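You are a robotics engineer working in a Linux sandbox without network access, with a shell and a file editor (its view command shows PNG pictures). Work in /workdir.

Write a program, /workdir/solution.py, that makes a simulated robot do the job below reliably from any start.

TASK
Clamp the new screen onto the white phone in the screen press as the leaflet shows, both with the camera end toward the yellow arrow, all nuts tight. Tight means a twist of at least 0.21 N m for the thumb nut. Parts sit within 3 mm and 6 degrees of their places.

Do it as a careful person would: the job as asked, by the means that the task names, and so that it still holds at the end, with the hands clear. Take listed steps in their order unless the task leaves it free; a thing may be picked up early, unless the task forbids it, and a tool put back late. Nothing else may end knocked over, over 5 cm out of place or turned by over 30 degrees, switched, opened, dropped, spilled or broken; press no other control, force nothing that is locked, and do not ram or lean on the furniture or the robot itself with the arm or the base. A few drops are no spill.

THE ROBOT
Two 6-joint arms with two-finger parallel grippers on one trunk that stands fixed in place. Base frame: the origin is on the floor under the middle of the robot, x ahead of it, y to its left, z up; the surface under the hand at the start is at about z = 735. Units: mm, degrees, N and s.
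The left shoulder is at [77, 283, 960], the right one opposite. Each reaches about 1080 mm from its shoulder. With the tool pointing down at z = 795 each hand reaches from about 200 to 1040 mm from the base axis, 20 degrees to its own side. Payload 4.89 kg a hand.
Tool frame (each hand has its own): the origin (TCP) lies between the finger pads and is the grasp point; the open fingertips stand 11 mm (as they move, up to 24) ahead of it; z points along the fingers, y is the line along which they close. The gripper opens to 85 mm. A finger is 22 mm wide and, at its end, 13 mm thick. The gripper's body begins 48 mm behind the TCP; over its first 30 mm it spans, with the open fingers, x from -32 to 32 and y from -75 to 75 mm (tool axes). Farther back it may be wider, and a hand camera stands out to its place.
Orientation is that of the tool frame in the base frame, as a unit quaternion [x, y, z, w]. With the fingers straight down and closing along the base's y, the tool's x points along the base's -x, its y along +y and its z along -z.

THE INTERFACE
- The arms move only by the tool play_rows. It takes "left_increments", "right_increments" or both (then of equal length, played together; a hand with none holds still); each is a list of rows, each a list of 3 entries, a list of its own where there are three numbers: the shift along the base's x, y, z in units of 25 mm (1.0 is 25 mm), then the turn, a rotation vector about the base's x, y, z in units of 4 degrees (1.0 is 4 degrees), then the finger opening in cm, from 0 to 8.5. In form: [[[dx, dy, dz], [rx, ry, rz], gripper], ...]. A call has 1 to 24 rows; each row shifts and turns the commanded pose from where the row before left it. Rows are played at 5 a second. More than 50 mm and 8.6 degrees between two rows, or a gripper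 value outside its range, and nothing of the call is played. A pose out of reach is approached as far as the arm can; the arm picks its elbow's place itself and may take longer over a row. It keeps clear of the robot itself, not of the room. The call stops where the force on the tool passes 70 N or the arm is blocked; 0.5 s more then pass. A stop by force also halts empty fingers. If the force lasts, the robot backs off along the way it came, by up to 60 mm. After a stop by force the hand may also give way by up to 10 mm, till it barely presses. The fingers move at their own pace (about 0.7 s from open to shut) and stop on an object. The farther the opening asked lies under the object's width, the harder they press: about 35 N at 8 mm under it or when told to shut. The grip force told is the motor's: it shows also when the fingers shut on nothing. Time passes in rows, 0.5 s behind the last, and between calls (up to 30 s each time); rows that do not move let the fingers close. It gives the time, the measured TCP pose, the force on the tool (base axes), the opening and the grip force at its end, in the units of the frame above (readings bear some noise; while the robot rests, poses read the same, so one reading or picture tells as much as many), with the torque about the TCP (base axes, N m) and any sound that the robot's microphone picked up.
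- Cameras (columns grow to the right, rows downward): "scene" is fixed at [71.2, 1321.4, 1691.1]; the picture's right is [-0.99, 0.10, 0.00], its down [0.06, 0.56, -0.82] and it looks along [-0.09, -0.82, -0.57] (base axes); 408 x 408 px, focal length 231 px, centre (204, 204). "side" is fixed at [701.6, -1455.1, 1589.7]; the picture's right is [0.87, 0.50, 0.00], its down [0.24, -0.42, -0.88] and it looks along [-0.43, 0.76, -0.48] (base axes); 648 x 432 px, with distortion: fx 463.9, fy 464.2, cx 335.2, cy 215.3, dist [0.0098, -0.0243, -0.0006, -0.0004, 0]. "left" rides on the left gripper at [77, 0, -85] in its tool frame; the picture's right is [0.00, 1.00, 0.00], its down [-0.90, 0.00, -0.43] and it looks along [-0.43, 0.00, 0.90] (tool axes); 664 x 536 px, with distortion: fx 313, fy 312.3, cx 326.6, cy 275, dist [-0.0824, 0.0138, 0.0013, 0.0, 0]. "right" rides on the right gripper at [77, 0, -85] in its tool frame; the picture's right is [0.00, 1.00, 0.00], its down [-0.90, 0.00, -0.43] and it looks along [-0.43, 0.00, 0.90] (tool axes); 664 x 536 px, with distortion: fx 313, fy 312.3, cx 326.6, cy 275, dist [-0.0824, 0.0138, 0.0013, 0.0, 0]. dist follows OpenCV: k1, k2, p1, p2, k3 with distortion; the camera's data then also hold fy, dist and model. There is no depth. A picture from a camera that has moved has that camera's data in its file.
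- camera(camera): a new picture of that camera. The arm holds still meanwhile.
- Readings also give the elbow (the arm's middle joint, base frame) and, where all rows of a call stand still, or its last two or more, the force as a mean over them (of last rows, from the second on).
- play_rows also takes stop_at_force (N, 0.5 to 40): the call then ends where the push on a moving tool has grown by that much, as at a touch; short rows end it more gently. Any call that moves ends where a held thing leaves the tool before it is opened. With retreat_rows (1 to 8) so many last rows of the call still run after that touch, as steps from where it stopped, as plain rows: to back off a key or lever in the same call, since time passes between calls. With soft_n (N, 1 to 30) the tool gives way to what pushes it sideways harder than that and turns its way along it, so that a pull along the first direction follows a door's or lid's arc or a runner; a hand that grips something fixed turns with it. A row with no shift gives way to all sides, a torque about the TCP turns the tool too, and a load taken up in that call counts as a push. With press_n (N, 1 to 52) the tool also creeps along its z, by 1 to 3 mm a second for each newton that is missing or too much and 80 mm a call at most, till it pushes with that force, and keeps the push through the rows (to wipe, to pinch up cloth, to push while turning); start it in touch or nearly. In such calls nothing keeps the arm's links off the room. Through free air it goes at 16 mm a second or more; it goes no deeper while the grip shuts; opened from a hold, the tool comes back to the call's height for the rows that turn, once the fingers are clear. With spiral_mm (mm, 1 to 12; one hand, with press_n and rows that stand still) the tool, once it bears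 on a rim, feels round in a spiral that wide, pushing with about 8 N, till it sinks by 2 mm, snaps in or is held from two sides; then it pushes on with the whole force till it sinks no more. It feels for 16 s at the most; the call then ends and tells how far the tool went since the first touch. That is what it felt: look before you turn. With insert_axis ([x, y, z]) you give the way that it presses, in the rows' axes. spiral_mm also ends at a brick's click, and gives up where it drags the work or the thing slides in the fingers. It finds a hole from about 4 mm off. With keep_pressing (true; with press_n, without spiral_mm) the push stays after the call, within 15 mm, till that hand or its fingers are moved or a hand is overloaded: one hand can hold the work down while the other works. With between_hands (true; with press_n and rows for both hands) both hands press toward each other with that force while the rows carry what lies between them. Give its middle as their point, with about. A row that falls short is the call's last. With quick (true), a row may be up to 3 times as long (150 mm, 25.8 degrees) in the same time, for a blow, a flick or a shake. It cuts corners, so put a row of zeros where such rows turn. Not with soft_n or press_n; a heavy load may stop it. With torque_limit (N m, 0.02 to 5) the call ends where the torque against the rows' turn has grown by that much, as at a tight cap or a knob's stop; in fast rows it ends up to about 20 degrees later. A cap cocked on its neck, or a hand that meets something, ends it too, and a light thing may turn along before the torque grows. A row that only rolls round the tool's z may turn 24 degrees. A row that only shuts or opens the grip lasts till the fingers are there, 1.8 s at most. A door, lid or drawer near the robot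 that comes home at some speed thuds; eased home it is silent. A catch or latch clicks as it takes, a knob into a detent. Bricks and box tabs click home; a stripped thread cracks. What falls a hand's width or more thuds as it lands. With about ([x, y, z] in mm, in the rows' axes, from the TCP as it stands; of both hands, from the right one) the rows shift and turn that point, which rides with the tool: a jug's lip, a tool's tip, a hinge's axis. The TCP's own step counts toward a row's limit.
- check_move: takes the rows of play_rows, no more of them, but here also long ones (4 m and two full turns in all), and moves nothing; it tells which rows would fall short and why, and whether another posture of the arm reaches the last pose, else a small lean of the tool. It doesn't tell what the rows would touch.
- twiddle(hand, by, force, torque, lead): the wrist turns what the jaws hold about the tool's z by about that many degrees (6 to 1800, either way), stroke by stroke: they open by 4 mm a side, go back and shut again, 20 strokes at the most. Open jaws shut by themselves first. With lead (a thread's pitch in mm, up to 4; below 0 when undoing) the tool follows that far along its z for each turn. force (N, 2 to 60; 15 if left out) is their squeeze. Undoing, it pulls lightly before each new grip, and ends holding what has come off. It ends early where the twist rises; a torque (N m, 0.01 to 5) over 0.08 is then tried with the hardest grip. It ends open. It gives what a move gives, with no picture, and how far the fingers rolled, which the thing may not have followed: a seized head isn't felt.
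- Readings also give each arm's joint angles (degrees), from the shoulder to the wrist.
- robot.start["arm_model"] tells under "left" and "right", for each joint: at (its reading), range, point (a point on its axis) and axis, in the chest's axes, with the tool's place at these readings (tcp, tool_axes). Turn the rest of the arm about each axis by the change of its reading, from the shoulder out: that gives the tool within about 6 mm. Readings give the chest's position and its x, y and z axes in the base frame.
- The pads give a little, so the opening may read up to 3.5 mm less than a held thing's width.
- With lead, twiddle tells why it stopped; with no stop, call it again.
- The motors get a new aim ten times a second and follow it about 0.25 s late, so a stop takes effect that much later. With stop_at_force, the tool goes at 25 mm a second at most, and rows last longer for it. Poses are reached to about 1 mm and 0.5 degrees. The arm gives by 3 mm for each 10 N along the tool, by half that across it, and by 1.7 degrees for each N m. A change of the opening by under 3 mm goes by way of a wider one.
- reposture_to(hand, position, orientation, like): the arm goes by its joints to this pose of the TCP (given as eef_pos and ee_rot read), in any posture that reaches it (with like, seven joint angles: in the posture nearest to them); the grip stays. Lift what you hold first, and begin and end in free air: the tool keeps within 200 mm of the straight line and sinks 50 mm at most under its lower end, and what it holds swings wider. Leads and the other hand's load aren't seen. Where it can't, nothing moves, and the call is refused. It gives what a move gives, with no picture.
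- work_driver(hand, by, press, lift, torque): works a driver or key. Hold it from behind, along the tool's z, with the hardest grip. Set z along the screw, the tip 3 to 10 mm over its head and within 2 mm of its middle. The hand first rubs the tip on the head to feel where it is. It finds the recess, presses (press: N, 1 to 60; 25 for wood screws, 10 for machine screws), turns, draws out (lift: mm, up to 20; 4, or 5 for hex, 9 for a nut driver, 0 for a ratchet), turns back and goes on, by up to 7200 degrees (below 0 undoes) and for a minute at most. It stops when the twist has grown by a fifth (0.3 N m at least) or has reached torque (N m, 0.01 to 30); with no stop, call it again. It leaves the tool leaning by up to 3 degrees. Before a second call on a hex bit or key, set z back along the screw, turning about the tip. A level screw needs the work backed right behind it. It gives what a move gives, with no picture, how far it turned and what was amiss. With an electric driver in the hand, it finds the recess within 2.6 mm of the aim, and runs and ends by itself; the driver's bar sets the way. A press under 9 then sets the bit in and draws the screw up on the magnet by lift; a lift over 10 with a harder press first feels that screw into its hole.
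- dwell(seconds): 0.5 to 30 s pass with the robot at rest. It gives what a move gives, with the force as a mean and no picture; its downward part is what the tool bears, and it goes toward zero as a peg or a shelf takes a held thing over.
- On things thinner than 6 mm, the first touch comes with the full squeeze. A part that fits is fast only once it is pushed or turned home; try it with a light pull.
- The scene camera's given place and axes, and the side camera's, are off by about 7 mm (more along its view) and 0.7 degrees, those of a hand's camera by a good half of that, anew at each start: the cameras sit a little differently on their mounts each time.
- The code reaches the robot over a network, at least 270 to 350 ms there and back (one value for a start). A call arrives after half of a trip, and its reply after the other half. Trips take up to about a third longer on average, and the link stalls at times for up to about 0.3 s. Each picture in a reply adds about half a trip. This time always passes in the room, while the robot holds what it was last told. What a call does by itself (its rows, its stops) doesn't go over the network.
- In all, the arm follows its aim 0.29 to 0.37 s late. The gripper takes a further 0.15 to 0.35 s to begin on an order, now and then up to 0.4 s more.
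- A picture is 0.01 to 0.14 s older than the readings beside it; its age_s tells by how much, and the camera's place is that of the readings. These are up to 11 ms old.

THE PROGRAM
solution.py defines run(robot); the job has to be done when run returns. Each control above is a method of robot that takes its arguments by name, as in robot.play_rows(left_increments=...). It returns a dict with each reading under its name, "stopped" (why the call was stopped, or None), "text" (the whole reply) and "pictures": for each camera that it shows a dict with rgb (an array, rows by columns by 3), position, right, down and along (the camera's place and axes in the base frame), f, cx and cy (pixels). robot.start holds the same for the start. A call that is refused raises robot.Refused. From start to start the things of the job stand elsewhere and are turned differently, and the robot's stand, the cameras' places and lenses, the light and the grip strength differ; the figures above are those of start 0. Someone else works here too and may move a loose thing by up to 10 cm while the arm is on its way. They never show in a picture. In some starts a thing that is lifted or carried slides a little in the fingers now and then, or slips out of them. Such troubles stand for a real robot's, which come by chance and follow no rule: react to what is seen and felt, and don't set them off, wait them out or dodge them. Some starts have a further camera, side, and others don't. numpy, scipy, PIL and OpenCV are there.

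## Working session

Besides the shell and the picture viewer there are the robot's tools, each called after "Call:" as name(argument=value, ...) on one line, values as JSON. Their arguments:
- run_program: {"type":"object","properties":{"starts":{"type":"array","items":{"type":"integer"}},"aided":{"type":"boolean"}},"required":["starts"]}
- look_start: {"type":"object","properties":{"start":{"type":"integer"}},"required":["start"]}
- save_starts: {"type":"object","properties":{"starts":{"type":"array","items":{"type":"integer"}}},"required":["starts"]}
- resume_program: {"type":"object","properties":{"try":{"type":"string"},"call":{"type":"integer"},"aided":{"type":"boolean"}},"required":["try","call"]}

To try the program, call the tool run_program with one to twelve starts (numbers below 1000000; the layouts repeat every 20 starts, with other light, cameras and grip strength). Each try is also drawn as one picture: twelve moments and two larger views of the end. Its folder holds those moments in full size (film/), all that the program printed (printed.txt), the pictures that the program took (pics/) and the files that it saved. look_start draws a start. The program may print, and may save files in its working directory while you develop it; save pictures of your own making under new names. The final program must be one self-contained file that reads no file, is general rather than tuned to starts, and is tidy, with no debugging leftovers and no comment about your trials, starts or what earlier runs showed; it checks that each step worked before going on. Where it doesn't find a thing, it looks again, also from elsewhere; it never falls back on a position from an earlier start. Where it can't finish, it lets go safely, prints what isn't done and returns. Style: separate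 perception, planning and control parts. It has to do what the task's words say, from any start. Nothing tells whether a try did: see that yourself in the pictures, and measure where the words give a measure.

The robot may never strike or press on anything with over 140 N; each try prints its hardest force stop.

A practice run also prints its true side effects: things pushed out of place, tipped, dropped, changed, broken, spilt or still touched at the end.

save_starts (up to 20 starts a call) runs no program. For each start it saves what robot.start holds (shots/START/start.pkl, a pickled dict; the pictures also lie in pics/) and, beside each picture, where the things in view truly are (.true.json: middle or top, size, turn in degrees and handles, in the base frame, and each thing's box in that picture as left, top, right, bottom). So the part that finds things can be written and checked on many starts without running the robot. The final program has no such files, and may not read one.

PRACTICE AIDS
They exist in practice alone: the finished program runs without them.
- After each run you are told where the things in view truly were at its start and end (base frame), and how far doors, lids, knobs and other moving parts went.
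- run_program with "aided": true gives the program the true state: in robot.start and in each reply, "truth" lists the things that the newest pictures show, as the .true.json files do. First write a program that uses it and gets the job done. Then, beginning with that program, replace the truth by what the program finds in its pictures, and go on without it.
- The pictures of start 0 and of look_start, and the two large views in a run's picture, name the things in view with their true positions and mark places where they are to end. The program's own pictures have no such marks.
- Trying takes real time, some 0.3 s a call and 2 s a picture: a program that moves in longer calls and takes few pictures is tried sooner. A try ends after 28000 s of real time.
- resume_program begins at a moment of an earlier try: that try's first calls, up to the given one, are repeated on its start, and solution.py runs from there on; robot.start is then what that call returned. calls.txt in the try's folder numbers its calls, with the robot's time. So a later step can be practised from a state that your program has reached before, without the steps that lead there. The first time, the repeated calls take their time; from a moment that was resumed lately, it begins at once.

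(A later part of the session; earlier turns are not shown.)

```bash
cd /workdir && cat dev/src/30_view.py dev/src/40_find.py
```

```text
# =============================================================================
# Perception: cameras and model fitting
# =============================================================================

class Mount:
    """How a hand camera really sits: a lever from the TCP and a twist, in its reported axes."""

    SPREAD = np.array([4.0, 4.0, 7.0, 0.4, 0.4, 0.4])

    def __init__(self, picture, tool):
        axes = reported_axes(picture)
        self.nominal = np.r_[axes.T @ (np.array(picture["position"]) - tool.p), 0, 0, 0]
        self.values = self.nominal.copy()
        self.calibrated = False


def reported_axes(picture):
    u, _, vt = np.linalg.svd(np.array([picture["right"], picture["down"], picture["along"]]).T)
    return u @ vt


class View:
    """One picture with the geometry that belongs to it; a fixed camera has no tool."""

    def __init__(self, picture, tool=None, opening=None, mount=None):
        self.image = np.asarray(picture["rgb"])[..., :3].astype(np.float32)
        self.focal = np.array([picture["f"], picture.get("fy", picture["f"])])
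        self.centre = np.array([picture["cx"], picture["cy"]])
        self.distortion = np.array(picture.get("dist", np.zeros(5)), float)
        self.axes, self.tool = reported_axes(picture), tool or Pose()
        self.mount = mount or Mount(picture, self.tool)
        self.colours = {}
        self.free = np.zeros(self.image.shape[:2], np.uint8)
        self.free[3:-3, 3:-3] = 1
        if tool:
            self.free = self.without([tool.apply(block) for block in hand_blocks(opening)], 5)

    def camera(self, values=None):
        values = self.mount.values if values is None else values
        return Pose(self.axes @ turn(values[3:]), self.tool.p + self.axes @ values[:3])

    def project(self, points, camera=None):
        """Pixels of base-frame points; points out of sight land far outside the picture."""
        local = (camera or self.camera()).inverse().apply(points)
        depth = np.maximum(local[..., 2], 1.0)
        x, y = local[..., 0] / depth, local[..., 1] / depth
        k1, k2, p1, p2, k3 = self.distortion
        r2 = np.minimum(x * x + y * y, 3.0)
        gain = 1 + r2 * (k1 + r2 * (k2 + r2 * k3))
        u = x * gain + 2 * p1 * x * y + p2 * (r2 + 2 * x * x)
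        v = y * gain + 2 * p2 * x * y + p1 * (r2 + 2 * y * y)
        return np.clip(np.stack([u, v], -1) * self.focal + self.centre, -4000, 4000)

    def without(self, bodies, margin=2):
        """The mask of usable pixels, less those that the given convex bodies cover."""
        if not len(bodies):
            return self.free
        covered = np.zeros_like(self.free)
        for body in bodies:
            between = (body[:, None] + body[None]).reshape(-1, 3) / 2
            cv2.fillConvexPoly(covered, cv2.convexHull(self.project(between).round().astype(np.int32)), 1)
        return self.free & (1 - cv2.dilate(covered, np.ones((2 * margin + 1,) * 2, np.uint8)))

    def sample(self, pixels, method=cv2.INTER_LINEAR):
        pixels = pixels.astype(np.float32)
        return cv2.remap(self.image, pixels[..., 0], pixels[..., 1], method)

    def shows(self, pixels, mask=None):
        mask = self.free if mask is None else mask
        return lookup(pixels, mask) > 0

    def nearest_edges(self, pixels, normals, inside, reach):
        """Offset along each normal to the best colour edge, and that edge's strength."""
        steps = np.arange(-reach - 1, reach + 1.01, 0.5)
        line = pixels[:, None] + steps[None, :, None] * normals[:, None]
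        across = 0.7 * (normals[:, ::-1] * [1, -1])[:, None]
        profile = sum(self.sample(line + k * across, method=cv2.INTER_CUBIC) for k in (-1, 0, 1)) / 3
        change = profile[:, 2:] - profile[:, :-2]
        strength = np.linalg.norm(change, axis=2) * (change.sum(2) * inside[:, None] <= 0)
        before, here, after = strength[:, :-2], strength[:, 1:-1], strength[:, 2:]
        steps = steps[2:-2]
        merit = np.where((here >= before) & (here > after), here * np.exp(-(steps / reach) ** 2), 0)
        best = (np.arange(len(pixels)), merit.argmax(1))
        bend = np.minimum(before[best] - 2 * here[best] + after[best], -1e-6)
        offset = steps[best[1]] + np.clip(0.25 * (before[best] - after[best]) / bend, -0.25, 0.25)
        return offset, np.where(merit[best] > 0, here[best], 0)


class Match:
    """The edge points of a thing paired with the edges that one view shows."""

    MIN_STRENGTH = 9.0

    def __init__(self, kind, pose, view, mask, reach):
        camera = view.camera()
        points, outward = pose.apply(kind.edges[:, :3]), kind.edges[:, 3:6] @ pose.R.T
        pixels = view.project(points, camera)
        along = view.project(points + 0.1 * np.cross(pose.R[:, 2], outward), camera) - pixels
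        normals = along[:, ::-1] * [-1, 1] / (np.linalg.norm(along, axis=1, keepdims=True) + 1e-9)
        facing = ((camera.p - points) * outward).sum(1)
        expected = view.shows(pixels, mask) & (facing * kind.edges[:, 7] >= 0)
        offset, strength = view.nearest_edges(pixels, normals, kind.edges[:, 6], reach)
        found = expected & (strength > self.MIN_STRENGTH)
        self.view, self.expected, self.found = view, expected, found
        self.points, self.normals = kind.edges[found, :3], normals[found]
        self.targets = (pixels + offset[:, None] * normals)[found]

    def errors(self, pose, mount_values=None):
        pixels = self.view.project(pose.apply(self.points), self.view.camera(mount_values))
        return ((pixels - self.targets) * self.normals).sum(1)

    def agreeing(self, pose):
        """For each edge point, whether the view shows an edge just there."""
        close = self.found.copy()
        close[self.found] = np.abs(self.errors(pose)) < 0.9
        return close


WIDE, NARROW = (7, 5, 3, 2, 1.5, 1.5), (3, 2, 1.5, 1.5)
LOOSE = (20, 20, 8, 10, 10, 20)
LEVEL = (20, 20, 0.01, 0.01, 0.01, 20)
UPRIGHT = (20, 20, 10, 0.01, 0.01, 20)
NEARLY_LEVEL = (20, 20, 0.2, 1, 1, 20)
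STEADY = (1.5, 1.5, 0.1, 0.1, 0.1, 1.5)


def fit_pose(kind, guess, views, spread=LOOSE, reaches=WIDE, hidden_by=(), mount=None):
    """Refine a pose on the edges in the views; `spread` is how far each of its six
    coordinates may be off. With `mount`, that camera is calibrated along with it.
    The quality of the resulting thing is the share of its edges that the views show."""
    masks = [view.without(hidden_by) for view in views]
    weight = 1 / np.r_[spread, Mount.SPREAD if mount else []]
    state = np.r_[np.zeros(6), mount.values - mount.nominal if mount else []]

    def errors(matches, x):
        pose = guess.nudged(x[:6])
        return np.concatenate([m.errors(pose, mount.nominal + x[6:] if mount else None) for m in matches])

    for reach in reaches:
        matches = [Match(kind, guess.nudged(state[:6]), view, mask, reach) for view, mask in zip(views, masks)]
        error = errors(matches, state)
        slope = np.array([errors(matches, state + 0.01 * unit) - error for unit in np.eye(len(state))]).T / 0.01
        step = np.zeros(len(state))
        for scale in (1.0, 0.6, 0.4, 0.3, 0.25):
            trust = 1 / (1 + ((error + slope @ step) / (scale * reach)) ** 2)
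            step = -np.linalg.solve((slope.T * trust) @ slope + np.diag(weight ** 2),
                                    (slope.T * trust) @ error + weight ** 2 * state)
        state = state + step
        if mount:
            mount.values = mount.nominal + state[6:]
    pose = guess.nudged(state[:6])
    agreeing, expected = np.sum([(m.agreeing(pose).sum(), m.expected.sum()) for m in matches], axis=0)
    return Thing(kind, pose, agreeing / max(expected, 12))


# =============================================================================
# Perception: finding the mat and the things on it
# =============================================================================

class Grid:
    """A level grid of points, to lay pictures out as seen from above."""

    def __init__(self, frame, size, step):
        self.frame, self.step = frame, step
        self.half = np.ceil(np.array(size) / 2 / step).astype(int)
        xs, ys = np.meshgrid(*[np.arange(-n, n + 1) * step for n in self.half])
        self.points = frame.apply(np.stack([xs, ys, np.zeros_like(xs)], -1))
        self.shape = xs.shape

    def cells(self, points):
        """Column and row of base-frame points."""
        return (points[..., :2] - self.frame.p[:2]) @ self.frame.R[:2, :2] / self.step + self.half

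    def cover(self, outline):
        mask = np.zeros(self.shape, np.uint8)
        cv2.fillConvexPoly(mask, cv2.convexHull((self.cells(outline) * 16).round().astype(np.int32)), 1, shift=4)
        return mask > 0

    def disc(self, radius):
        return cv2.getStructuringElement(cv2.MORPH_ELLIPSE, (2 * int(round(radius / self.step)) + 1,) * 2)


MIN_QUALITY = 0.6       # under this, a sighting is not believed
MAT_COLOUR = np.array([84.0, 140.0, 194.0])
ANY_HUE = (-60, 300)
COLOURS = {  # ranges of hue, saturation and value, once the light is evened out on the mat
    "blue": [(195, 232, 0.3, 1, 0.12, 9)],
    "red": [(-14, 12, 0.35, 1, 0.45, 9)],
    "orange": [(10, 34, 0.4, 1, 0.6, 9)],
    "yellow": [(37, 85, 0.2, 1, 0.5, 9)],
    "green": [(90, 170, 0.15, 1, 0.3, 9)],
    "brass": [(35, 100, 0.2, 1, 0.55, 9), (*ANY_HUE, 0, 0.25, 0.72, 9)],
    "pale": [(*ANY_HUE, 0, 0.27, 0.6, 9)],
    "grey": [(*ANY_HUE, 0, 0.3, 0.2, 0.62)],
    "rubber": [(*ANY_HUE, 0, 0.35, 0.2, 0.45)],
    "glass": [(*ANY_HUE, 0, 0.4, 0, 0.8)]}


def hue_saturation_value(image):
    smooth = cv2.GaussianBlur(image.astype(np.float32), (0, 0), 0.6)
    hue, saturation, value = cv2.split(cv2.cvtColor(smooth / 255, cv2.COLOR_RGB2HSV))
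    return np.dstack([(hue + 60) % 360 - 60, saturation, value])


def in_range(channels, limits):
    return cv2.inRange(channels, limits[::2], limits[1::2]) > 0


def mat_pixels(view):
    return in_range(hue_saturation_value(view.image), (198, 228, 0.47, 1, 0.15, 9)) & (view.free > 0)


def colour_mask(view, colour):
    """The pixels of a view that have the named colour."""
    if not view.colours:
        mat = mat_pixels(view)
        gain = MAT_COLOUR / np.median(view.image[mat], axis=0) if mat.sum() > 2000 else 1.0
        channels = hue_saturation_value(view.image * gain)
        for name, ranges in COLOURS.items():
            view.colours[name] = np.any([in_range(channels, limits) for limits in ranges], axis=0)
    return view.colours[colour]


def find_mat(views, level):
    """The rough pose of the blue mat, or None."""
    grid = Grid(Pose(p=(600, 0, level)), (1200, 2000), 4.0)
    blue = np.any([lookup(view.project(grid.points), mat_pixels(view)) for view in views], axis=0)
    blue = cv2.morphologyEx(blue.astype(np.uint8), cv2.MORPH_OPEN, grid.disc(4))
    blue = cv2.morphologyEx(blue, cv2.MORPH_CLOSE, grid.disc(30))
    _, labels, stats, _ = cv2.connectedComponentsWithStats(blue)
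    areas = stats[1:, cv2.CC_STAT_AREA] * grid.step ** 2
    if not len(areas) or areas.max() < 150 ** 2:
        return None
    centre, size, yaw = cv2.minAreaRect(grid.points[labels == areas.argmax() + 1][:, :2].astype(np.float32))
    return Pose.level(*centre, level, wrap(yaw + 90 * (size[0] > size[1]), 180))


def fit_mat(guess, views, hidden_by):
    """The mat's exact pose, turned so that the model's ribs lie on the real ones."""
    fits = [fit_pose(MAT, pose, views, LEVEL, (5, 4) + NARROW, hidden_by)
            for pose in (guess, guess.nudged(HALF_TURN))]
    return max(fits, key=lambda fit: fit.quality).pose


class TopView:
    """What several views show on one level plane, as the share of each colour in each cell."""

    def __init__(self, views, frame, size):
        self.views, self.grid, self.maps = views, Grid(frame, size, 2.0), {}
        self.pixels = [view.project(self.grid.points) for view in views]
        self.weights = []
        for view, pixels in zip(views, self.pixels):
            ray = view.camera().p - self.grid.points
            steep = ray[..., 2] / np.linalg.norm(ray, axis=-1)
            self.weights.append(view.shows(pixels) * steep ** 6)
        self.total = np.sum(self.weights, axis=0)

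    def share(self, colour):
        if colour not in self.maps:
            votes = sum(weight * lookup(pixels, colour_mask(view, colour))
                        for view, pixels, weight in zip(self.views, self.pixels, self.weights))
            share = np.where(self.total > 0, votes / (self.total + 1e-9), 0.3).astype(np.float32)
            self.maps[colour] = cv2.GaussianBlur(share, (0, 0), 0.7)
        return self.maps[colour]

    def proposals(self, kind):
        """Poses at which the colours look like this kind of thing, best first."""
        grid, stride, border = self.grid, 1 if kind.width < 40 else 2, int(kind.length / 2)
        painted = np.max([self.share(colour) for _, colour, weight in kind.patches if weight > 0], axis=0)
        reach = max(1, int(kind.width / grid.step / 1.5)) | 1
        seeds = np.argwhere(cv2.blur(painted, (reach, reach))[::stride, ::stride] > 0.45)[:, ::-1] * stride
        strides = np.array([1, grid.shape[1] + 2 * border])
        places = (seeds + border) @ strides
        yaws = [0] if kind.is_round else np.arange(0, kind.symmetry, 5)
        scores = np.ones((len(yaws), len(seeds)), np.float32)
        for points, colour, weight in kind.patches[::-1]:
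            layer = np.pad(self.share(colour), border, constant_values=0.3).ravel()
            for row, yaw in zip(scores, yaws):
                alive = row > 0.45
                offsets = np.rint(points[:32] @ turn([0, 0, yaw])[:2, :2].T / grid.step).astype(int) @ strides
                share = layer[offsets[:, None] + places[alive]].mean(0).clip(0, 1)
                row[alive] *= (share if weight > 0 else 1 + weight * share) ** (1.5 / len(kind.patches))
        off_mat = -within(MAT.outline, (seeds - grid.half) * grid.step)
        scores = (scores > 0.45) * (scores + 0.1 * (off_mat < 25))
        while scores.any():
            best, seed = np.unravel_index(scores.argmax(), scores.shape)
            place = grid.points[seeds[seed, 1], seeds[seed, 0]]
            yield Pose.level(*place, grid.frame.yaw + yaws[best])
            apart = (seeds - seeds[seed]) * grid.step @ turn([0, 0, yaws[best]])[:2, :2]
            scores[:, (abs(apart) < (0.7 * kind.length, 0.7 * kind.width)).all(1)] = 0


def colour_score(kind, pose, views, hidden_by=()):
    """The share of sample points with the right colour, in the patch where it is lowest."""
    masks, shares = [view.without(hidden_by) for view in views], []
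    for points, colour, weight in kind.patches:
        hits = []
        for view, mask in zip(views, masks):
            pixels = view.project(pose.apply(lifted(points, 0)))
            hits.extend(lookup(pixels[view.shows(pixels, mask)], colour_mask(view, colour)))
        if len(hits) > 0.2 * len(points):
            shares.append(np.mean(hits) if weight > 0 else 1 + 0.7 * weight * np.mean(hits))
    return min(shares, default=0.0)


def share_in_sight(thing, view, mask=None):
    return view.shows(view.project(thing.pose.apply(thing.kind.edges[:, :3])), mask).mean()


def screen_faces_forward(pose, views):
    """Whether the screen's lens and slot are at the pose's +x end rather than at the other."""
    def darkness(end):
        contrast = []
        for view in views:
            marks, frame = (view.project(end.apply(lifted(SCREEN_MARKS + (dx, 0), 0))) for dx in (0, 5.5))
            if view.shows(marks).all() and view.shows(frame).all():
                dark, light = (view.sample(pixels[None])[0].mean() for pixels in (marks, frame))
                contrast.append(1 - dark / max(light, 1))
        return np.mean(contrast) if contrast else 0.15

    return darkness(pose) >= darkness(pose.nudged(HALF_TURN))


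def confirm(kind, guess, views, spread, reaches=WIDE, hidden_by=()):
    """The thing fitted from a guess, with a quality from its edges and its colours."""
    views = [view for view in views if share_in_sight(Thing(kind, guess), view) > 0.25]
    if not views:
        return Thing(kind, guess, 0.0)
    fit = fit_pose(kind, guess, views, spread, reaches, hidden_by)
    pose = fit.pose
    if kind is SCREEN and not screen_faces_forward(pose, views):
        pose = pose.nudged(HALF_TURN)
    return Thing(kind, pose, fit.quality * min(1.0, colour_score(kind, pose, views, hidden_by) / 0.7))


def confirm_loose(kind, guess, views, hidden_by):
    """As `confirm`, for a part that may lie aslant on something."""
    stereo = sum(share_in_sight(Thing(kind, guess), view) > 0.5 for view in views) > 1
    spread = LOOSE if stereo or kind in LAYERS else NEARLY_LEVEL
    best = confirm(kind, guess, views, spread, WIDE, hidden_by)
    if kind in LAYERS and 0.15 < best.quality < 0.88:
        level = best.pose.levelled()
        for roll, pitch in (12, 0), (-12, 0), (0, 9), (0, -9):
            other = confirm(kind, level.nudged([0, 0, 2, roll, pitch, 0]), views, spread, WIDE, hidden_by)
            if other.quality > best.quality + 0.03:
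                best = other
    return best


def follow(thing, views, hidden_by):
    """A known thing as new views show it; it keeps its height and slant unless it has moved."""
    steady = confirm(thing.kind, thing.pose, views, STEADY, NARROW, hidden_by)
    if steady.quality > 0.85:
        return steady
    moved = confirm_loose(thing.kind, thing.pose, views, hidden_by)
    if moved.quality > max(steady.quality + 0.05, MIN_QUALITY):
        return moved
    if steady.quality < MIN_QUALITY and colour_score(thing.kind, thing.pose, views, hidden_by) > 0.45:
        return Thing(thing.kind, thing.pose, MIN_QUALITY)
    return steady


def share_shown_over(thing, other, views):
    """How much of a thing's outline shows where it crosses another thing; None if out of sight."""
    crossing = within(other.footprint(), thing.pose.apply(thing.kind.edges[:, :3])) > 1.5
    matches = [Match(thing.kind, thing.pose, view, view.free, 1.5) for view in views]
    expected = sum(match.expected[crossing].sum() for match in matches)
    return sum(match.agreeing(thing.pose)[crossing].sum() for match in matches) / expected if expected > 3 else None


def coincide(one, other):
    """Whether two sightings can only be one and the same thing."""
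    if one.kind is not other.kind and not (one.kind in LAYERS and other.kind in LAYERS):
        return False
    shared = one.overlap(other)[0] / (one.kind.length * one.kind.width)
    return shared > (0.4 if one.kind is other.kind else 0.8)
```

```bash
cd /workdir && cat dev/src/45_bench.py dev/src/50_plan.py
```

```text
class Bench:
    """What is known of the mat, the press, the parts in the press and the loose parts."""

    SEARCH_MARGIN = 80.0

    def __init__(self, mat):
        self.lay_mat(mat)
        self.press = None
        self.loose = []
        self.mounted = []       # posed in the press's frame
        self.views = []         # those of the last update
        self.failed_grasps = []

    def lay_mat(self, mat):
        self.mat, self.level = mat, mat.p[2]
        self.grid = Grid(mat.raised(5), (MAT.length + 300, MAT.width + 300), 1.5)
        self.unexplained = np.zeros(self.grid.shape, bool)

    def ribs(self):
        return [Thing(RIB, self.mat.nudged([x, y, RIB.height, 0, 0, 0])) for x, y in RIBS]

    def on_press(self, shape, places):
        return [Thing(shape, self.press.nudged([x, y, shape.height, 0, 0, 0])) for x, y in places]

    def press_parts(self):
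        return [Thing(PRESS, self.press)] + self.on_press(STUD, STUDS) + self.on_press(GUIDE, GUIDES)

    def stud_bodies(self):
        return [stud.body() for stud in self.on_press(STUD, STUDS)]

    def placed(self, seat):
        """A thing given in the press's frame, in the base frame."""
        return Thing(seat.kind, self.press @ seat.pose)

    def stack(self):
        return [self.placed(seat) for seat in self.mounted]

    def stack_bodies(self):
        return [thing.body(0.5) for thing in self.stack()]

    def of_kind(self, kind):
        return [thing for thing in self.loose if thing.kind is kind]

    def top_view(self, views, height):
        size = np.array([MAT.length, MAT.width]) + 2 * self.SEARCH_MARGIN
        return TopView(views, self.mat.raised(height), size)

    def measure_press(self, views, hidden_by=()):
        """Follow the press in new views; tells whether it stands where it was."""
        hidden_by = list(hidden_by) + self.stack_bodies()
        seen = confirm(PRESS, self.press, views, LEVEL, NARROW, hidden_by)
        if seen.quality < 0.7:
            seen = confirm(PRESS, self.press, views, LEVEL, (10,) + WIDE, hidden_by)
        if seen.quality > 0.5:
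            self.press = seen.pose
        return seen.quality > 0.5

    def find_press(self, views):
        """Search the views for the press; tells whether it is there."""
        if self.press and self.measure_press(views):
            return True
        found = [confirm(PRESS, guess, views, LEVEL if self.mounted else UPRIGHT, (12, 9) + WIDE)
                 for guess in itertools.islice(self.top_view(views, PRESS.height).proposals(PRESS), 4)]
        best = max(found, key=lambda thing: thing.quality, default=None)
        if best is None or best.quality < 0.3:
            return False
        self.press = best.pose
        return True

    def calibrate(self, mount, views):
        """Fit a hand camera's mount and the press to each other; tells whether they agree."""
        tries, hidden_by = [], self.stack_bodies()
        for depth in 0, 7, -7, 14, -14:
            mount.values = mount.nominal + [0, 0, depth, 0, 0, 0]
            guess = fit_pose(PRESS, self.press, views, UPRIGHT, (12, 9) + WIDE, hidden_by).pose
            tries.append((fit_pose(PRESS, guess, views, UPRIGHT, (14, 10) + WIDE, hidden_by, mount), mount.values))
            if tries[-1][0].quality > 0.92:
                break
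        seen, mount.values = max(tries, key=lambda pair: pair[0].quality)
        self.press, mount.calibrated = seen.pose.levelled(), seen.quality > 0.8
        return mount.calibrated

    def measure_mat(self, views):
        """Place the mat exactly, level with the foot of the press."""
        guess = find_mat(views, self.press.p[2] - PRESS.height) or self.mat
        self.lay_mat(fit_mat(guess, views, [thing.body(1) for thing in self.press_parts() + self.loose]))

    def update(self, views, heights=()):
        """Find the loose parts in the views; those out of sight stay as they are known.
        `heights` above the mat are searched as well, for a part that fell on the press."""
        in_sight = [thing for thing in self.loose if any(self.in_sight(thing, view) for view in views)]
        unseen = [thing for thing in self.loose if thing not in in_sight]
        found = [follow(thing, views, self.stud_bodies()) for thing in in_sight]
        for height in (None, *heights):
            top_view = self.top_view(views, height or 10.0)
            for kind in PARTS:
                found += self.search(kind, top_view, self.distinct(found, unseen) + self.stack(), not height)
        self.loose = [self.grounded(thing) for thing in self.distinct(found, unseen)]
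        self.views = views
        self.mark_unexplained(views)

    def in_sight(self, thing, view):
        beside_press = thing.overlap(Thing(PRESS, self.press))[0] == 0
        blockers = [part.body() for part in self.press_parts() + self.stack()] if beside_press else []
        return share_in_sight(thing, view, view.without(blockers, 0)) > 0.7

    def search(self, kind, top_view, known, on_mat):
        """Sightings of a kind, beyond those that are clearly known, until there are enough."""
        def is_new(guess):
            on_press = within(Thing(PRESS, self.press).footprint(), guess.p) > 0
            return not (on_mat and on_press) and not any(coincide(Thing(kind, guess), thing) for thing in clear)

        clear, found = [thing for thing in known if thing.quality > 0.8], []
        guesses = filter(is_new, top_view.proposals(kind))
        while sum(thing.kind is kind for thing in clear) < kind.count and len(found) < 3 * kind.count + 1:
            guess = next(guesses, None)
            if guess is None:
                break
            if on_mat and kind not in LAYERS:
                guess = guess.at_height(self.level + kind.height)
            found.append(confirm_loose(kind, guess, top_view.views, self.stud_bodies()))
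            if found[-1].quality > 0.8 and not any(coincide(found[-1], thing) for thing in clear):
                clear.append(found[-1])
        return found

    def distinct(self, found, unseen):
        """The best sightings, with no thing twice and no more of a kind than there are."""
        kept, stack = [], self.stack()
        found = sorted((thing for thing in found if thing.quality >= MIN_QUALITY), key=lambda t: -t.quality)
        for thing in sorted(found + unseen, key=lambda t: t.quality < 0.75):
            rivals = kept + [part for part in stack if part.kind is thing.kind or thing.quality < 0.75]
            if sum(other.kind is thing.kind for other in rivals) < thing.kind.count and thing.pose.tilt < 50:
                if not any(coincide(thing, other) for other in rivals):
                    kept.append(thing)
        return kept

    def grounded(self, thing):
        """The thing, raised if it was measured as sunk into the mat or the table."""
        floor = self.level - MAT.height * (within(MAT.body(self.mat)[:4, :2], thing.pose.p) < 0)
        return Thing(thing.kind, thing.pose.at_height(max(thing.pose.p[2], floor + thing.kind.height)), thing.quality)

    def mark_unexplained(self, views):
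        """Note where the mat is covered by something that is none of the known things."""
        known = [thing.body(1.5) for thing in self.loose + self.stack() + self.press_parts()]
        seen, blue = np.zeros((2, *self.grid.shape), bool)
        on_mat = self.grid.cover(MAT.body(self.mat, -6))
        for view in views:
            pixels = view.project(self.grid.points[on_mat])
            shown = view.shows(pixels, view.without(known))
            seen[on_mat] |= shown
            blue[on_mat] |= shown & lookup(pixels, colour_mask(view, "blue"))
        strange = np.where(seen, ~blue, self.unexplained).astype(np.uint8)
        for body in known:
            strange[self.grid.cover(body)] = 0
        self.unexplained = cv2.morphologyEx(strange, cv2.MORPH_OPEN, self.grid.disc(1.5)) > 0

    def lies_on(self, upper, lower):
        """Whether one thing rests on another: by whose outline shows there, else by their heights."""
        area, middle = lower.overlap(upper)
        if upper is lower or area < 2:
            return False
        shown = share_shown_over(upper, lower, self.views), share_shown_over(lower, upper, self.views)
        if None not in shown and abs(shown[0] - shown[1]) > 0.3:
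            return shown[0] > shown[1]
        return upper.top_at(middle) > lower.top_at(middle)

    def covers(self, thing):
        return [other for other in self.loose if self.lies_on(other, thing)]

    def seen_in(self, seat, views):
        """The part that the views show in a seat, or None; a nut may stand higher on its thread."""
        kind, place = seat.kind, self.placed(seat).pose
        hidden_by = self.stud_bodies() + [guide.body() for guide in self.on_press(GUIDE, GUIDES) if kind in LAYERS]
        spread = (0.3, 0.3, 5, 1, 1, 20) if kind.is_round else (3, 3, 4, 3, 3, 3)
        guesses = [place.nudged([0, 0, z, 0, 0, yaw]) for z in (0, 6) for yaw in (0, 18)] if kind is NUT else [place]
        seen = max((confirm(kind, guess, views, spread, WIDE[1:], hidden_by) for guess in guesses),
                   key=lambda thing: thing.quality)
        offset = place.inverse() @ seen.pose
        twist = 0 if kind.is_round else abs(wrap(offset.yaw, kind.symmetry))
        fits = np.linalg.norm(offset.p[:2]) < 2.5 and -2.5 < offset.p[2] < (THREAD_ENTRY + 2.5 if kind is NUT else 2.5)
        return seen if seen.quality > 0.7 and fits and twist < 4 and offset.tilt < (8 if kind.is_round else 3) else None

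    def mount(self, seat):
        self.mounted.append(seat)
        self.loose = [thing for thing in self.loose if not coincide(thing, self.placed(seat))]


# =============================================================================
# Planning: seats, viewpoints, grasps, free spots and paths
# =============================================================================

HOVER_HEIGHT = 122.0        # of the TCP over the mat; the empty hand clears the press there


def seats():
    """The places of all parts in the press's frame, in the leaflet's order."""
    places = {BAR: [(36, 0, 90), (-36, 0, 90)], BUFFER: [(*stud, 0) for stud in STUDS]}
    places[NUT] = places[BUFFER]
    heights = np.cumsum([kind.height for kind in PARTS])
    return [Thing(kind, Pose.level(x, y, height, yaw))
            for kind, height in zip(PARTS, heights) for x, y, yaw in places.get(kind, [(0, 0, 0)])]


def alike_poses(thing):
    """All poses in which the thing would look and fit the same."""
    return [thing.pose.nudged([0, 0, 0, 0, 0, angle]) for angle in range(0, 360, thing.kind.symmetry)]


def viewpoint(target, heading, pitch, distance):
    """The tool pose at which the clear part of the hand camera's picture is centred on a target."""
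    axes = downward(heading, pitch)
    return Pose(axes, target - axes @ (distance * CLEAR_SIGHT + CAMERA_PLACE))


def survey_viewpoints(mat, round_number):
    """For each quarter of the mat a list of tool poses, the best first; later rounds look from elsewhere."""
    frame = Pose.level(*mat.p, wrap(mat.yaw, 180))
    shift = 25 * ((round_number + 1) % 3 - 1)
    return [[viewpoint(frame.apply([x + shift, y, 0]), heading + shift, pitch, 310)
             for pitch in (10, 0, -12, -24, 22) for heading in (0, 40, -40)]
            for x, y in [(-75, -125), (-75, 125), (110, 125), (110, -125)]]


def press_viewpoints(press):
    """Three lists of tool poses that look at the press from different sides."""
    return [[viewpoint(press.p + 10 * UP, heading + swing, pitch + lean, distance)
             for lean in (0, -12, 12) for swing in (0, 30, -30)]
            for heading, pitch, distance in [(-80, -20, 240), (0, 12, 220), (80, -20, 240)]]


class Terrain:
    """How high everything on the bench stands, less the thing that is to be lifted."""

    def __init__(self, bench, without=None):
        self.bench, self.grid = bench, bench.grid
        self.on_mat = self.grid.cover(MAT.body(bench.mat))
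        self.heights = bench.level - MAT.height * ~self.on_mat
        for thing in bench.ribs() + bench.press_parts() + bench.stack() + bench.loose:
            if not (without and thing.kind is without.kind and coincide(thing, without)):
                cells = self.grid.cover(thing.body(0.8))
                tops = np.minimum(thing.top_at(self.grid.points[cells]), thing.body()[:, 2].max())
                if without and thing in bench.loose and bench.lies_on(without, thing):
                    tops = np.clip(without.top_at(self.grid.points[cells]) - without.kind.height, tops - 2, tops)
                self.heights[cells] = np.maximum(self.heights[cells], tops)

    def room_under(self, points):
        return (points[:, 2] - lookup(self.grid.cells(points), self.heights)).min()

    def beyond_mat(self, points):
        """How far points lie beyond the mat's sides or its far edge."""
        mat = self.bench.mat
        local = Pose.level(*mat.p, wrap(mat.yaw, 180)).inverse().apply(points)
        return np.maximum(local[..., 0] - MAT.length / 2, abs(local[..., 1]) - MAT.width / 2)

    def risk(self, points):
        """How far points reach into space where unknown things may stand: around the mat or on it."""
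        beyond, height = self.beyond_mat(points), points[:, 2] - self.bench.level
        bowl = np.maximum(1.4 * (beyond - 15), 80.0 * (beyond > 40))
        strange = lookup(self.grid.cells(points[height < 15]), self.bench.unexplained)
        return np.max((bowl - height) * (beyond > 15), initial=0) + 60 * strange.sum() / max(len(strange), 1)

    def highest_near(self, point, radius):
        near = np.linalg.norm(self.grid.points[..., :2] - point[:2], axis=-1) < radius
        neighbours = 80.0 * (self.beyond_mat(point) + radius > 45)
        return self.heights[near].max(initial=self.bench.level + neighbours)


class Grasp:
    """One way to take a thing from above; `pose` is the tool's once the fingers have closed."""

    GAP_COSTS = {6.0: 0.0, 4.0: 1.5, 2.5: 4.0}

    def __init__(self, thing, terrain, angle, offset, roll, gap):
        """The tool is turned by `angle`, shifted along the thing by `offset` and rolled against it by `roll`."""
        kind = thing.kind
        self.thing, self.opening = thing, kind.width + 2 * gap
        self.swing = tip_reach(kind.width) - tip_reach(self.opening)
        self.face = thing.pose if thing.pose.tilt > 2.5 else thing.pose.levelled()
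        middle = self.face.nudged([offset, 0, -kind.height / 2, roll, 0, 0])
        lower_edge = kind.height / 2 - kind.width / 2 * np.sin(np.radians(abs(roll)))
        self.level_with_top = middle.nudged([0, 0, lower_edge, 0, 0, angle]) @ Pose(POINTING_DOWN)
        wanted = max(kind.height - 0.5, 3.5)
        hand = self.level_with_top.advanced(wanted).apply(swept_by_hand(kind.width, self.opening))
        self.depth = wanted + min(0.0, terrain.room_under(hand) - 0.3)
        self.holds = self.depth > min(0.5 * kind.height, 4.5)
        self.pose = self.level_with_top.advanced(self.depth - tip_reach(kind.width))
        failures = sum(np.linalg.norm(self.pose.p - tried.p) < 7 and abs(wrap(self.pose.yaw - tried.yaw, 180)) < 20
                       for tried in terrain.bench.failed_grasps)
        self.cost = (10 * (1 - min(self.depth, kind.height) / kind.height) + self.GAP_COSTS[gap] + 0.1 * abs(offset)
                     + 0.3 * abs(roll) + 0.2 * terrain.risk(hand) + 15 * max(0.0, 0.85 - thing.quality) + 4 * failures)

    def held(self):
        """The thing as it will sit in the tool's frame."""
        return Thing(self.thing.kind, self.pose.inverse() @ self.face)

    def hover(self, level):
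        height = max(level + HOVER_HEIGHT, self.thing.pose.p[2] + 70)
        return Pose(downward(self.pose.heading), (*self.pose.p[:2], height))

    def standoff(self):
        """The pose with the fingertips a little above the thing."""
        return self.pose.advanced(-self.depth - 6)


def grasps_of(thing, bench, widest_offset):
    """All grasps of a thing that leave its neighbours alone."""
    terrain, kind = Terrain(bench, thing), thing.kind
    angles = range(0, 360, min(kind.symmetry, 180))
    offsets = [0] if kind.is_round else [x for x in range(-36, 37, 4) if abs(x) <= widest_offset]
    slant = np.degrees(np.arcsin(thing.pose.R[2, 1]))
    rolls = [0.0] + (np.clip([-slant / 2, -slant], -15, 15).tolist() if kind in LAYERS and abs(slant) > 2.5 else [])
    grasps = []
    for angle, offset in itertools.product(angles, offsets):
        options = [Grasp(thing, terrain, angle, offset, roll, gap) for roll in rolls for gap in Grasp.GAP_COSTS]
        grasps += sorted((grasp for grasp in options if grasp.holds), key=lambda grasp: grasp.cost)[:1]
    return grasps


def laid_flat(held):
    """A held thing's pose in the tool frame once it is let go and its sideways slant has fallen flat."""
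    normal = held.pose.R[:, 2]
    roll = np.arctan2(normal[1], -normal[2])
    middle = held.pose.advanced(-held.kind.height / 2).p + held.kind.width / 2 * abs(np.sin(roll)) * UP
    return Pose(turn([-np.degrees(roll), 0, 0]) @ held.pose.R, middle).advanced(held.kind.height / 2)


def tool_poses_for(held, place):
    """The tool poses that put a held thing in a place."""
    return [pose @ laid_flat(held).inverse() for pose in alike_poses(place)]


def hand_clears(pose, kind, bench):
    """Whether the hand, holding a part and then letting go, stays clear of the studs and guides."""
    hand = swept_by_hand(kind.width, kind.width + 9)
    return Terrain(bench).room_under(pose.advanced(tip_reach(kind.width)).apply(hand[hand[:, 2] < -12])) > 0


def best_grasp(arm, things, bench, seat=None):
    """The best grasp that the arm can make of any of the things; with a seat, one that gets it there."""
    between_studs = seat is not None and seat.kind in LAYERS
    grasps = [grasp for thing in things for grasp in grasps_of(thing, bench, 16 if between_studs else 36)]
    for grasp in sorted(grasps, key=lambda grasp: grasp.cost + arm.effort(grasp.pose)):
        goals = tool_poses_for(grasp.held(), seat) if seat else []
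        if arm.reaches(grasp.pose) and (not seat or any(arm.reaches(goal) and arm.reaches(goal.raised(70))
                                                        for goal in goals)):
            if arm.can_follow(*arm.way_to(grasp.hover(bench.level)), grasp.pose):
                return grasp
    return None


def uppermost(things, bench):
    """The things themselves, or what lies on top of them."""
    for _ in range(3):
        things = [upper for thing in things for upper in bench.covers(thing) or [thing]]
    return things


def obstacles_to(kind, bench):
    """What to move so that a part of the kind can be taken, in order of promise."""
    def strange_area_around(thing):
        return bench.unexplained[bench.grid.cover(thing.body(20))].sum()

    parts = bench.of_kind(kind)
    if not parts:
        return uppermost(sorted((thing for thing in bench.loose if thing.kind in LAYERS),
                                key=strange_area_around, reverse=True), bench)
    crowding = [(max(part.overlap(other, 25)[0] for part in parts), other) for other in bench.loose]
    neighbours = [other for area, other in sorted(crowding, key=lambda pair: -pair[0]) if area > 0]
    return uppermost(parts + neighbours, bench)


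def next_pick(seat, arms, bench, moved):
    """Arm and grasp for the seat's part, else for something in its way that has not been moved yet;
    the last value tells which of the two it is."""
    free = [part for part in bench.of_kind(seat.kind) if not bench.covers(part)]
    choices = [(free, seat)] + [([thing], None) for thing in obstacles_to(seat.kind, bench) if moved.count(thing.kind) < thing.kind.count + bool(bench.of_kind(seat.kind))]
    for (things, goal), arm in itertools.product(choices, arms):
        grasp = best_grasp(arm, things, bench, goal)
        if grasp:
            return arm, grasp, goal is not None
    return None, None, False


def free_spots(kind, origin, bench):
    """Places on the mat with room for a thing and the fingers, away from where it lay; best first."""
    terrain, grid = Terrain(bench), bench.grid
    crowded = (terrain.heights > bench.level + 1) | bench.unexplained | ~terrain.on_mat
    crowded = (crowded | grid.cover(kind.body(origin, 5))).astype(np.float32)
    for rib in bench.ribs():
        crowded[grid.cover(rib.body(1))] *= 0.5
    way = np.linalg.norm(grid.points[..., :2] - (origin.p[:2] + bench.mat.p[:2]) / 2, axis=-1)
    spots = []
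    for yaw in [0] if kind.is_round else range(0, 180, 15):
        window = Grid(grid.frame, (180, 180), grid.step)
        frame = grid.frame.nudged([0, 0, 0, 0, 0, yaw])
        kernel = window.cover(kind.body(frame, 6)) + 0.3 * window.cover(
            frame.apply(lifted(rounded_box(40, kind.width + 50, 0), 0)))
        cost = cv2.filter2D(crowded, -1, kernel.astype(np.float32)) + 0.1 * way
        best = np.unravel_index(cost.argmin(), cost.shape)
        spots.append((cost[best], Pose(frame.R, (*grid.points[best][:2], bench.level + kind.height))))
    return [pose for _, pose in sorted(spots, key=lambda pair: pair[0])]


def carrying_path(straight, hang, terrain):
    """A straight path raised in one arch over all that stands near it; `hang` is the load's reach below the TCP."""
    heights = np.array([terrain.highest_near(pose.p, 95) + hang + 10 for pose in straight])
    heights[[0, -1]] = np.maximum(heights[[0, -1]], [straight[0].p[2], straight[-1].p[2]])
    heights = np.minimum(np.maximum.accumulate(heights), np.maximum.accumulate(heights[::-1])[::-1])
    for k in range(len(heights) - 2, 0, -1):
        heights[k] = max(heights[k], heights[k + 1] - 15)
    return [pose.at_height(height) for pose, height in zip(straight, heights)] + straight[-1:]
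```

```bash
cd /workdir && cat dev/src/60_control.py
```

```text
# =============================================================================
# Control: one arm
# =============================================================================

class Setback(Exception):
    """A step did not work as planned."""


class Chain:
    """Kinematics of one arm, to judge reach and to unwind the wrist the right way round."""

    def __init__(self, model, chest):
        self.rest = np.array(model["at"], float)
        self.limits = np.array(model["range"], float)
        self.axes = np.array(model["axis"], float) @ chest.R.T
        self.points = chest.apply(model["point"])
        self.tool = chest @ Pose(np.array(model["tool_axes"]).T, model["tcp"])
        self.moving = self.limits[:, 1] > self.limits[:, 0]

    def forward(self, joints):
        """The tool's pose and its Jacobian (mm and degrees for each degree)."""
        link, axes, points = Pose(), [], []
        for axis, point, angle in zip(self.axes, self.points, joints - self.rest):
            axes.append(link.R @ axis)
            points.append(link.apply(point))
            rotation = turn(axis * angle)
            link = link @ Pose(rotation, point - rotation @ point)
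        tool = link @ self.tool
        return tool, np.c_[np.radians(np.cross(axes, tool.p - np.array(points))), axes].T

    def solve(self, goal, margin=4.0):
        """Joint angles for the goal in the starting posture, or None if it is out of reach."""
        joints = self.rest.copy()
        joints[-1] += self.axes[-1, 2] * wrap(goal.yaw - self.tool.yaw)
        for _ in range(40):
            tool, jacobian = self.forward(joints)
            miss = np.r_[goal.p - tool.p, turn_vector(goal.R @ tool.R.T)]
            if np.abs(miss).max() < 0.5:
                joints[-1] = wrap(joints[-1])
                room = np.minimum(joints - self.limits[:, 0], self.limits[:, 1] - joints)
                return joints if room[self.moving].min() > margin else None
            step = np.linalg.solve(jacobian.T @ jacobian + 0.01 * np.eye(len(joints)), jacobian.T @ miss)
            joints = joints + step / max(1.0, np.abs(step).max() / 15)
        return None

    def spin(self, joints_from, joints_to):
        """The turn about the vertical that the first and the last joint make together."""
        change = joints_to - joints_from
        return change[0] * self.axes[0, 2] + change[-1] * self.axes[-1, 2]


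class Arm:
    """Moves one hand and keeps track of its commanded pose and of what it holds."""

    ROWS_PER_CALL = 24

    def __init__(self, robot, side):
        self.robot, self.side = robot, side
        start = robot.start
        self.read(start)
        self.aim = self.pose
        self.asked_opening = min(self.opening, FULL_OPENING)
        self.held = None        # posed in the tool frame
        self.parked = False
        chest = Pose(np.array(start["chest axes"]).T, start["chest position"])
        self.chain = Chain(start["arm_model"][side], chest)
        self.mount = Mount(start["pictures"][side], self.pose)

    def read(self, reply):
        side = self.side
        self.reply = reply
        self.pose = Pose(Rotation.from_quat(reply[side + "_ee_rot"]).as_matrix(), reply[side + "_eef_pos"])
        self.force = np.array(reply[side + "_contact_force"], float)
        self.opening = float(reply[side + "_grip_width"])
        self.joints = np.array(reply[side + "_joint angles"], float)

    def view_of(self, picture):
        return View(picture, self.pose, self.opening, self.mount)

    def look(self):
        reply = self.robot.camera(camera=self.side)
        return self.view_of(reply["pictures"][self.side])

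    def load(self):
        """The held thing in the base frame."""
        return Thing(self.held.kind, self.pose @ self.held.pose)

    def grips(self, kind):
        return self.opening > self.asked_opening + 3 and -4 < self.opening - kind.width < 3

    def reaches(self, pose):
        return self.chain.solve(pose) is not None

    def is_near(self, pose):
        return np.linalg.norm((pose.p - self.aim.p)[:2]) < 25 and abs(wrap(pose.yaw - self.aim.yaw)) < 25

    def effort(self, pose):
        """A cost for a pose that is far away or winds the wrist up."""
        outward = pose.p - self.chain.points[0]
        wrist = wrap(pose.heading - np.degrees(np.arctan2(outward[1], outward[0])))
        return (wrist / 120) ** 2 + np.linalg.norm(pose.p - self.aim.p) / 500 - 1.5 * self.is_near(pose)

    def waypoints(self, goals, step=40.0, angle=8.0):
        """Poses along straight lines through the goals, with the wrist turning the way it can."""
        poses, joints = [self.aim], self.joints
        for goal in goals:
            start = poses[-1]
            spin = wrap(goal.yaw - start.yaw)
            solved = self.chain.solve(goal, margin=-10)
            if solved is not None:
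                spin += 360 * round((self.chain.spin(joints, solved) - spin) / 360)
                joints = solved
            lean = turn_vector(turn(-spin * UP) @ goal.R @ start.R.T)
            count = np.ceil(max(np.linalg.norm(goal.p - start.p) / step, (abs(spin) + np.linalg.norm(lean)) / angle, 1))
            poses += [Pose(turn(share * spin * UP) @ turn(share * lean) @ start.R, start.p + share * (goal.p - start.p))
                      for share in np.arange(1, count + 1) / count]
        return poses

    def rows(self, poses):
        return [[((b.p - a.p) / 25).tolist(), (turn_vector(b.R @ a.R.T) / 4).tolist(), self.asked_opening / 10]
                for a, b in zip(poses, poses[1:])]

    def can_follow(self, *goals):
        """Whether the robot itself finds the way through the goals in reach and clear of its body."""
        if self.parked:
            return True
        rows = self.rows(self.waypoints(goals, 150, 45))[:self.ROWS_PER_CALL]
        return not any("fall short" in key for key in self.robot.check_move(**{self.side + "_increments": rows}))

    def play(self, poses, **options):
        """Pass through the poses, one a row; tells whether all rows ran."""
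        rows = self.rows(poses)
        for first in range(0, len(rows), self.ROWS_PER_CALL):
            chunk = {self.side + "_increments": rows[first:first + self.ROWS_PER_CALL]}
            self.read(self.robot.play_rows(**chunk, **options))
            self.aim = self.pose if self.reply["stopped"] else poses[-1]
            if self.held and not self.grips(self.held.kind):
                kind, self.held, self.aim = self.held.kind, None, self.pose
                raise Setback(f"the {kind.name} slipped out of the fingers")
            if self.reply["stopped"]:
                return False
        return True

    def move(self, *goals, step=40.0):
        """Go through the goals in free air, `step` mm a row."""
        poses = self.waypoints(goals, step)
        for _ in range(3):
            if not self.play(poses + poses[-1:]):
                raise Setback(f"the {self.side} arm was stopped: {self.reply['stopped']}")
            distance, angle = self.aim.gap_to(self.pose)
            if distance < 4 and angle < 2:
                if np.linalg.norm(self.force) < 2.5:
                    self.aim = Pose(self.aim.R @ turn(0.5 * turn_vector(self.aim.R.T @ self.pose.R)),
                                    (self.aim.p + self.pose.p) / 2)
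                return
            poses = [self.aim] * 3
        self.aim = self.pose
        raise Setback(f"the {self.side} arm fell short of its goal")

    def way_to(self, goal):
        """The corners of a way that keeps to the higher of its two ends."""
        height = max(self.aim.p[2], goal.p[2])
        return self.aim.at_height(height), goal.at_height(height), goal

    def settle(self, goal, tolerance=0.45):
        """Come to rest at the goal as exactly as the motors allow."""
        for _ in range(4):
            self.move(goal, step=10)
            if np.linalg.norm((self.pose.p - goal.p)[:2]) < tolerance:
                break

    def feel(self, goal, force):
        """Go slowly toward the goal until something is touched; tells whether it was."""
        return not self.play(self.waypoints([goal], 2.0), stop_at_force=force)

    def feel_for_hole(self):
        self.play([self.aim] * 5, press_n=10, spiral_mm=3)
        self.aim = self.pose

    def grip(self, opening):
        self.asked_opening = opening
        self.play([self.aim] * 4)

    def twiddle(self, by, **options):
        self.read(self.robot.twiddle(hand=self.side, by=by, **options))
        self.aim, self.held = self.pose, None
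        self.asked_opening = min(self.opening, FULL_OPENING)
```

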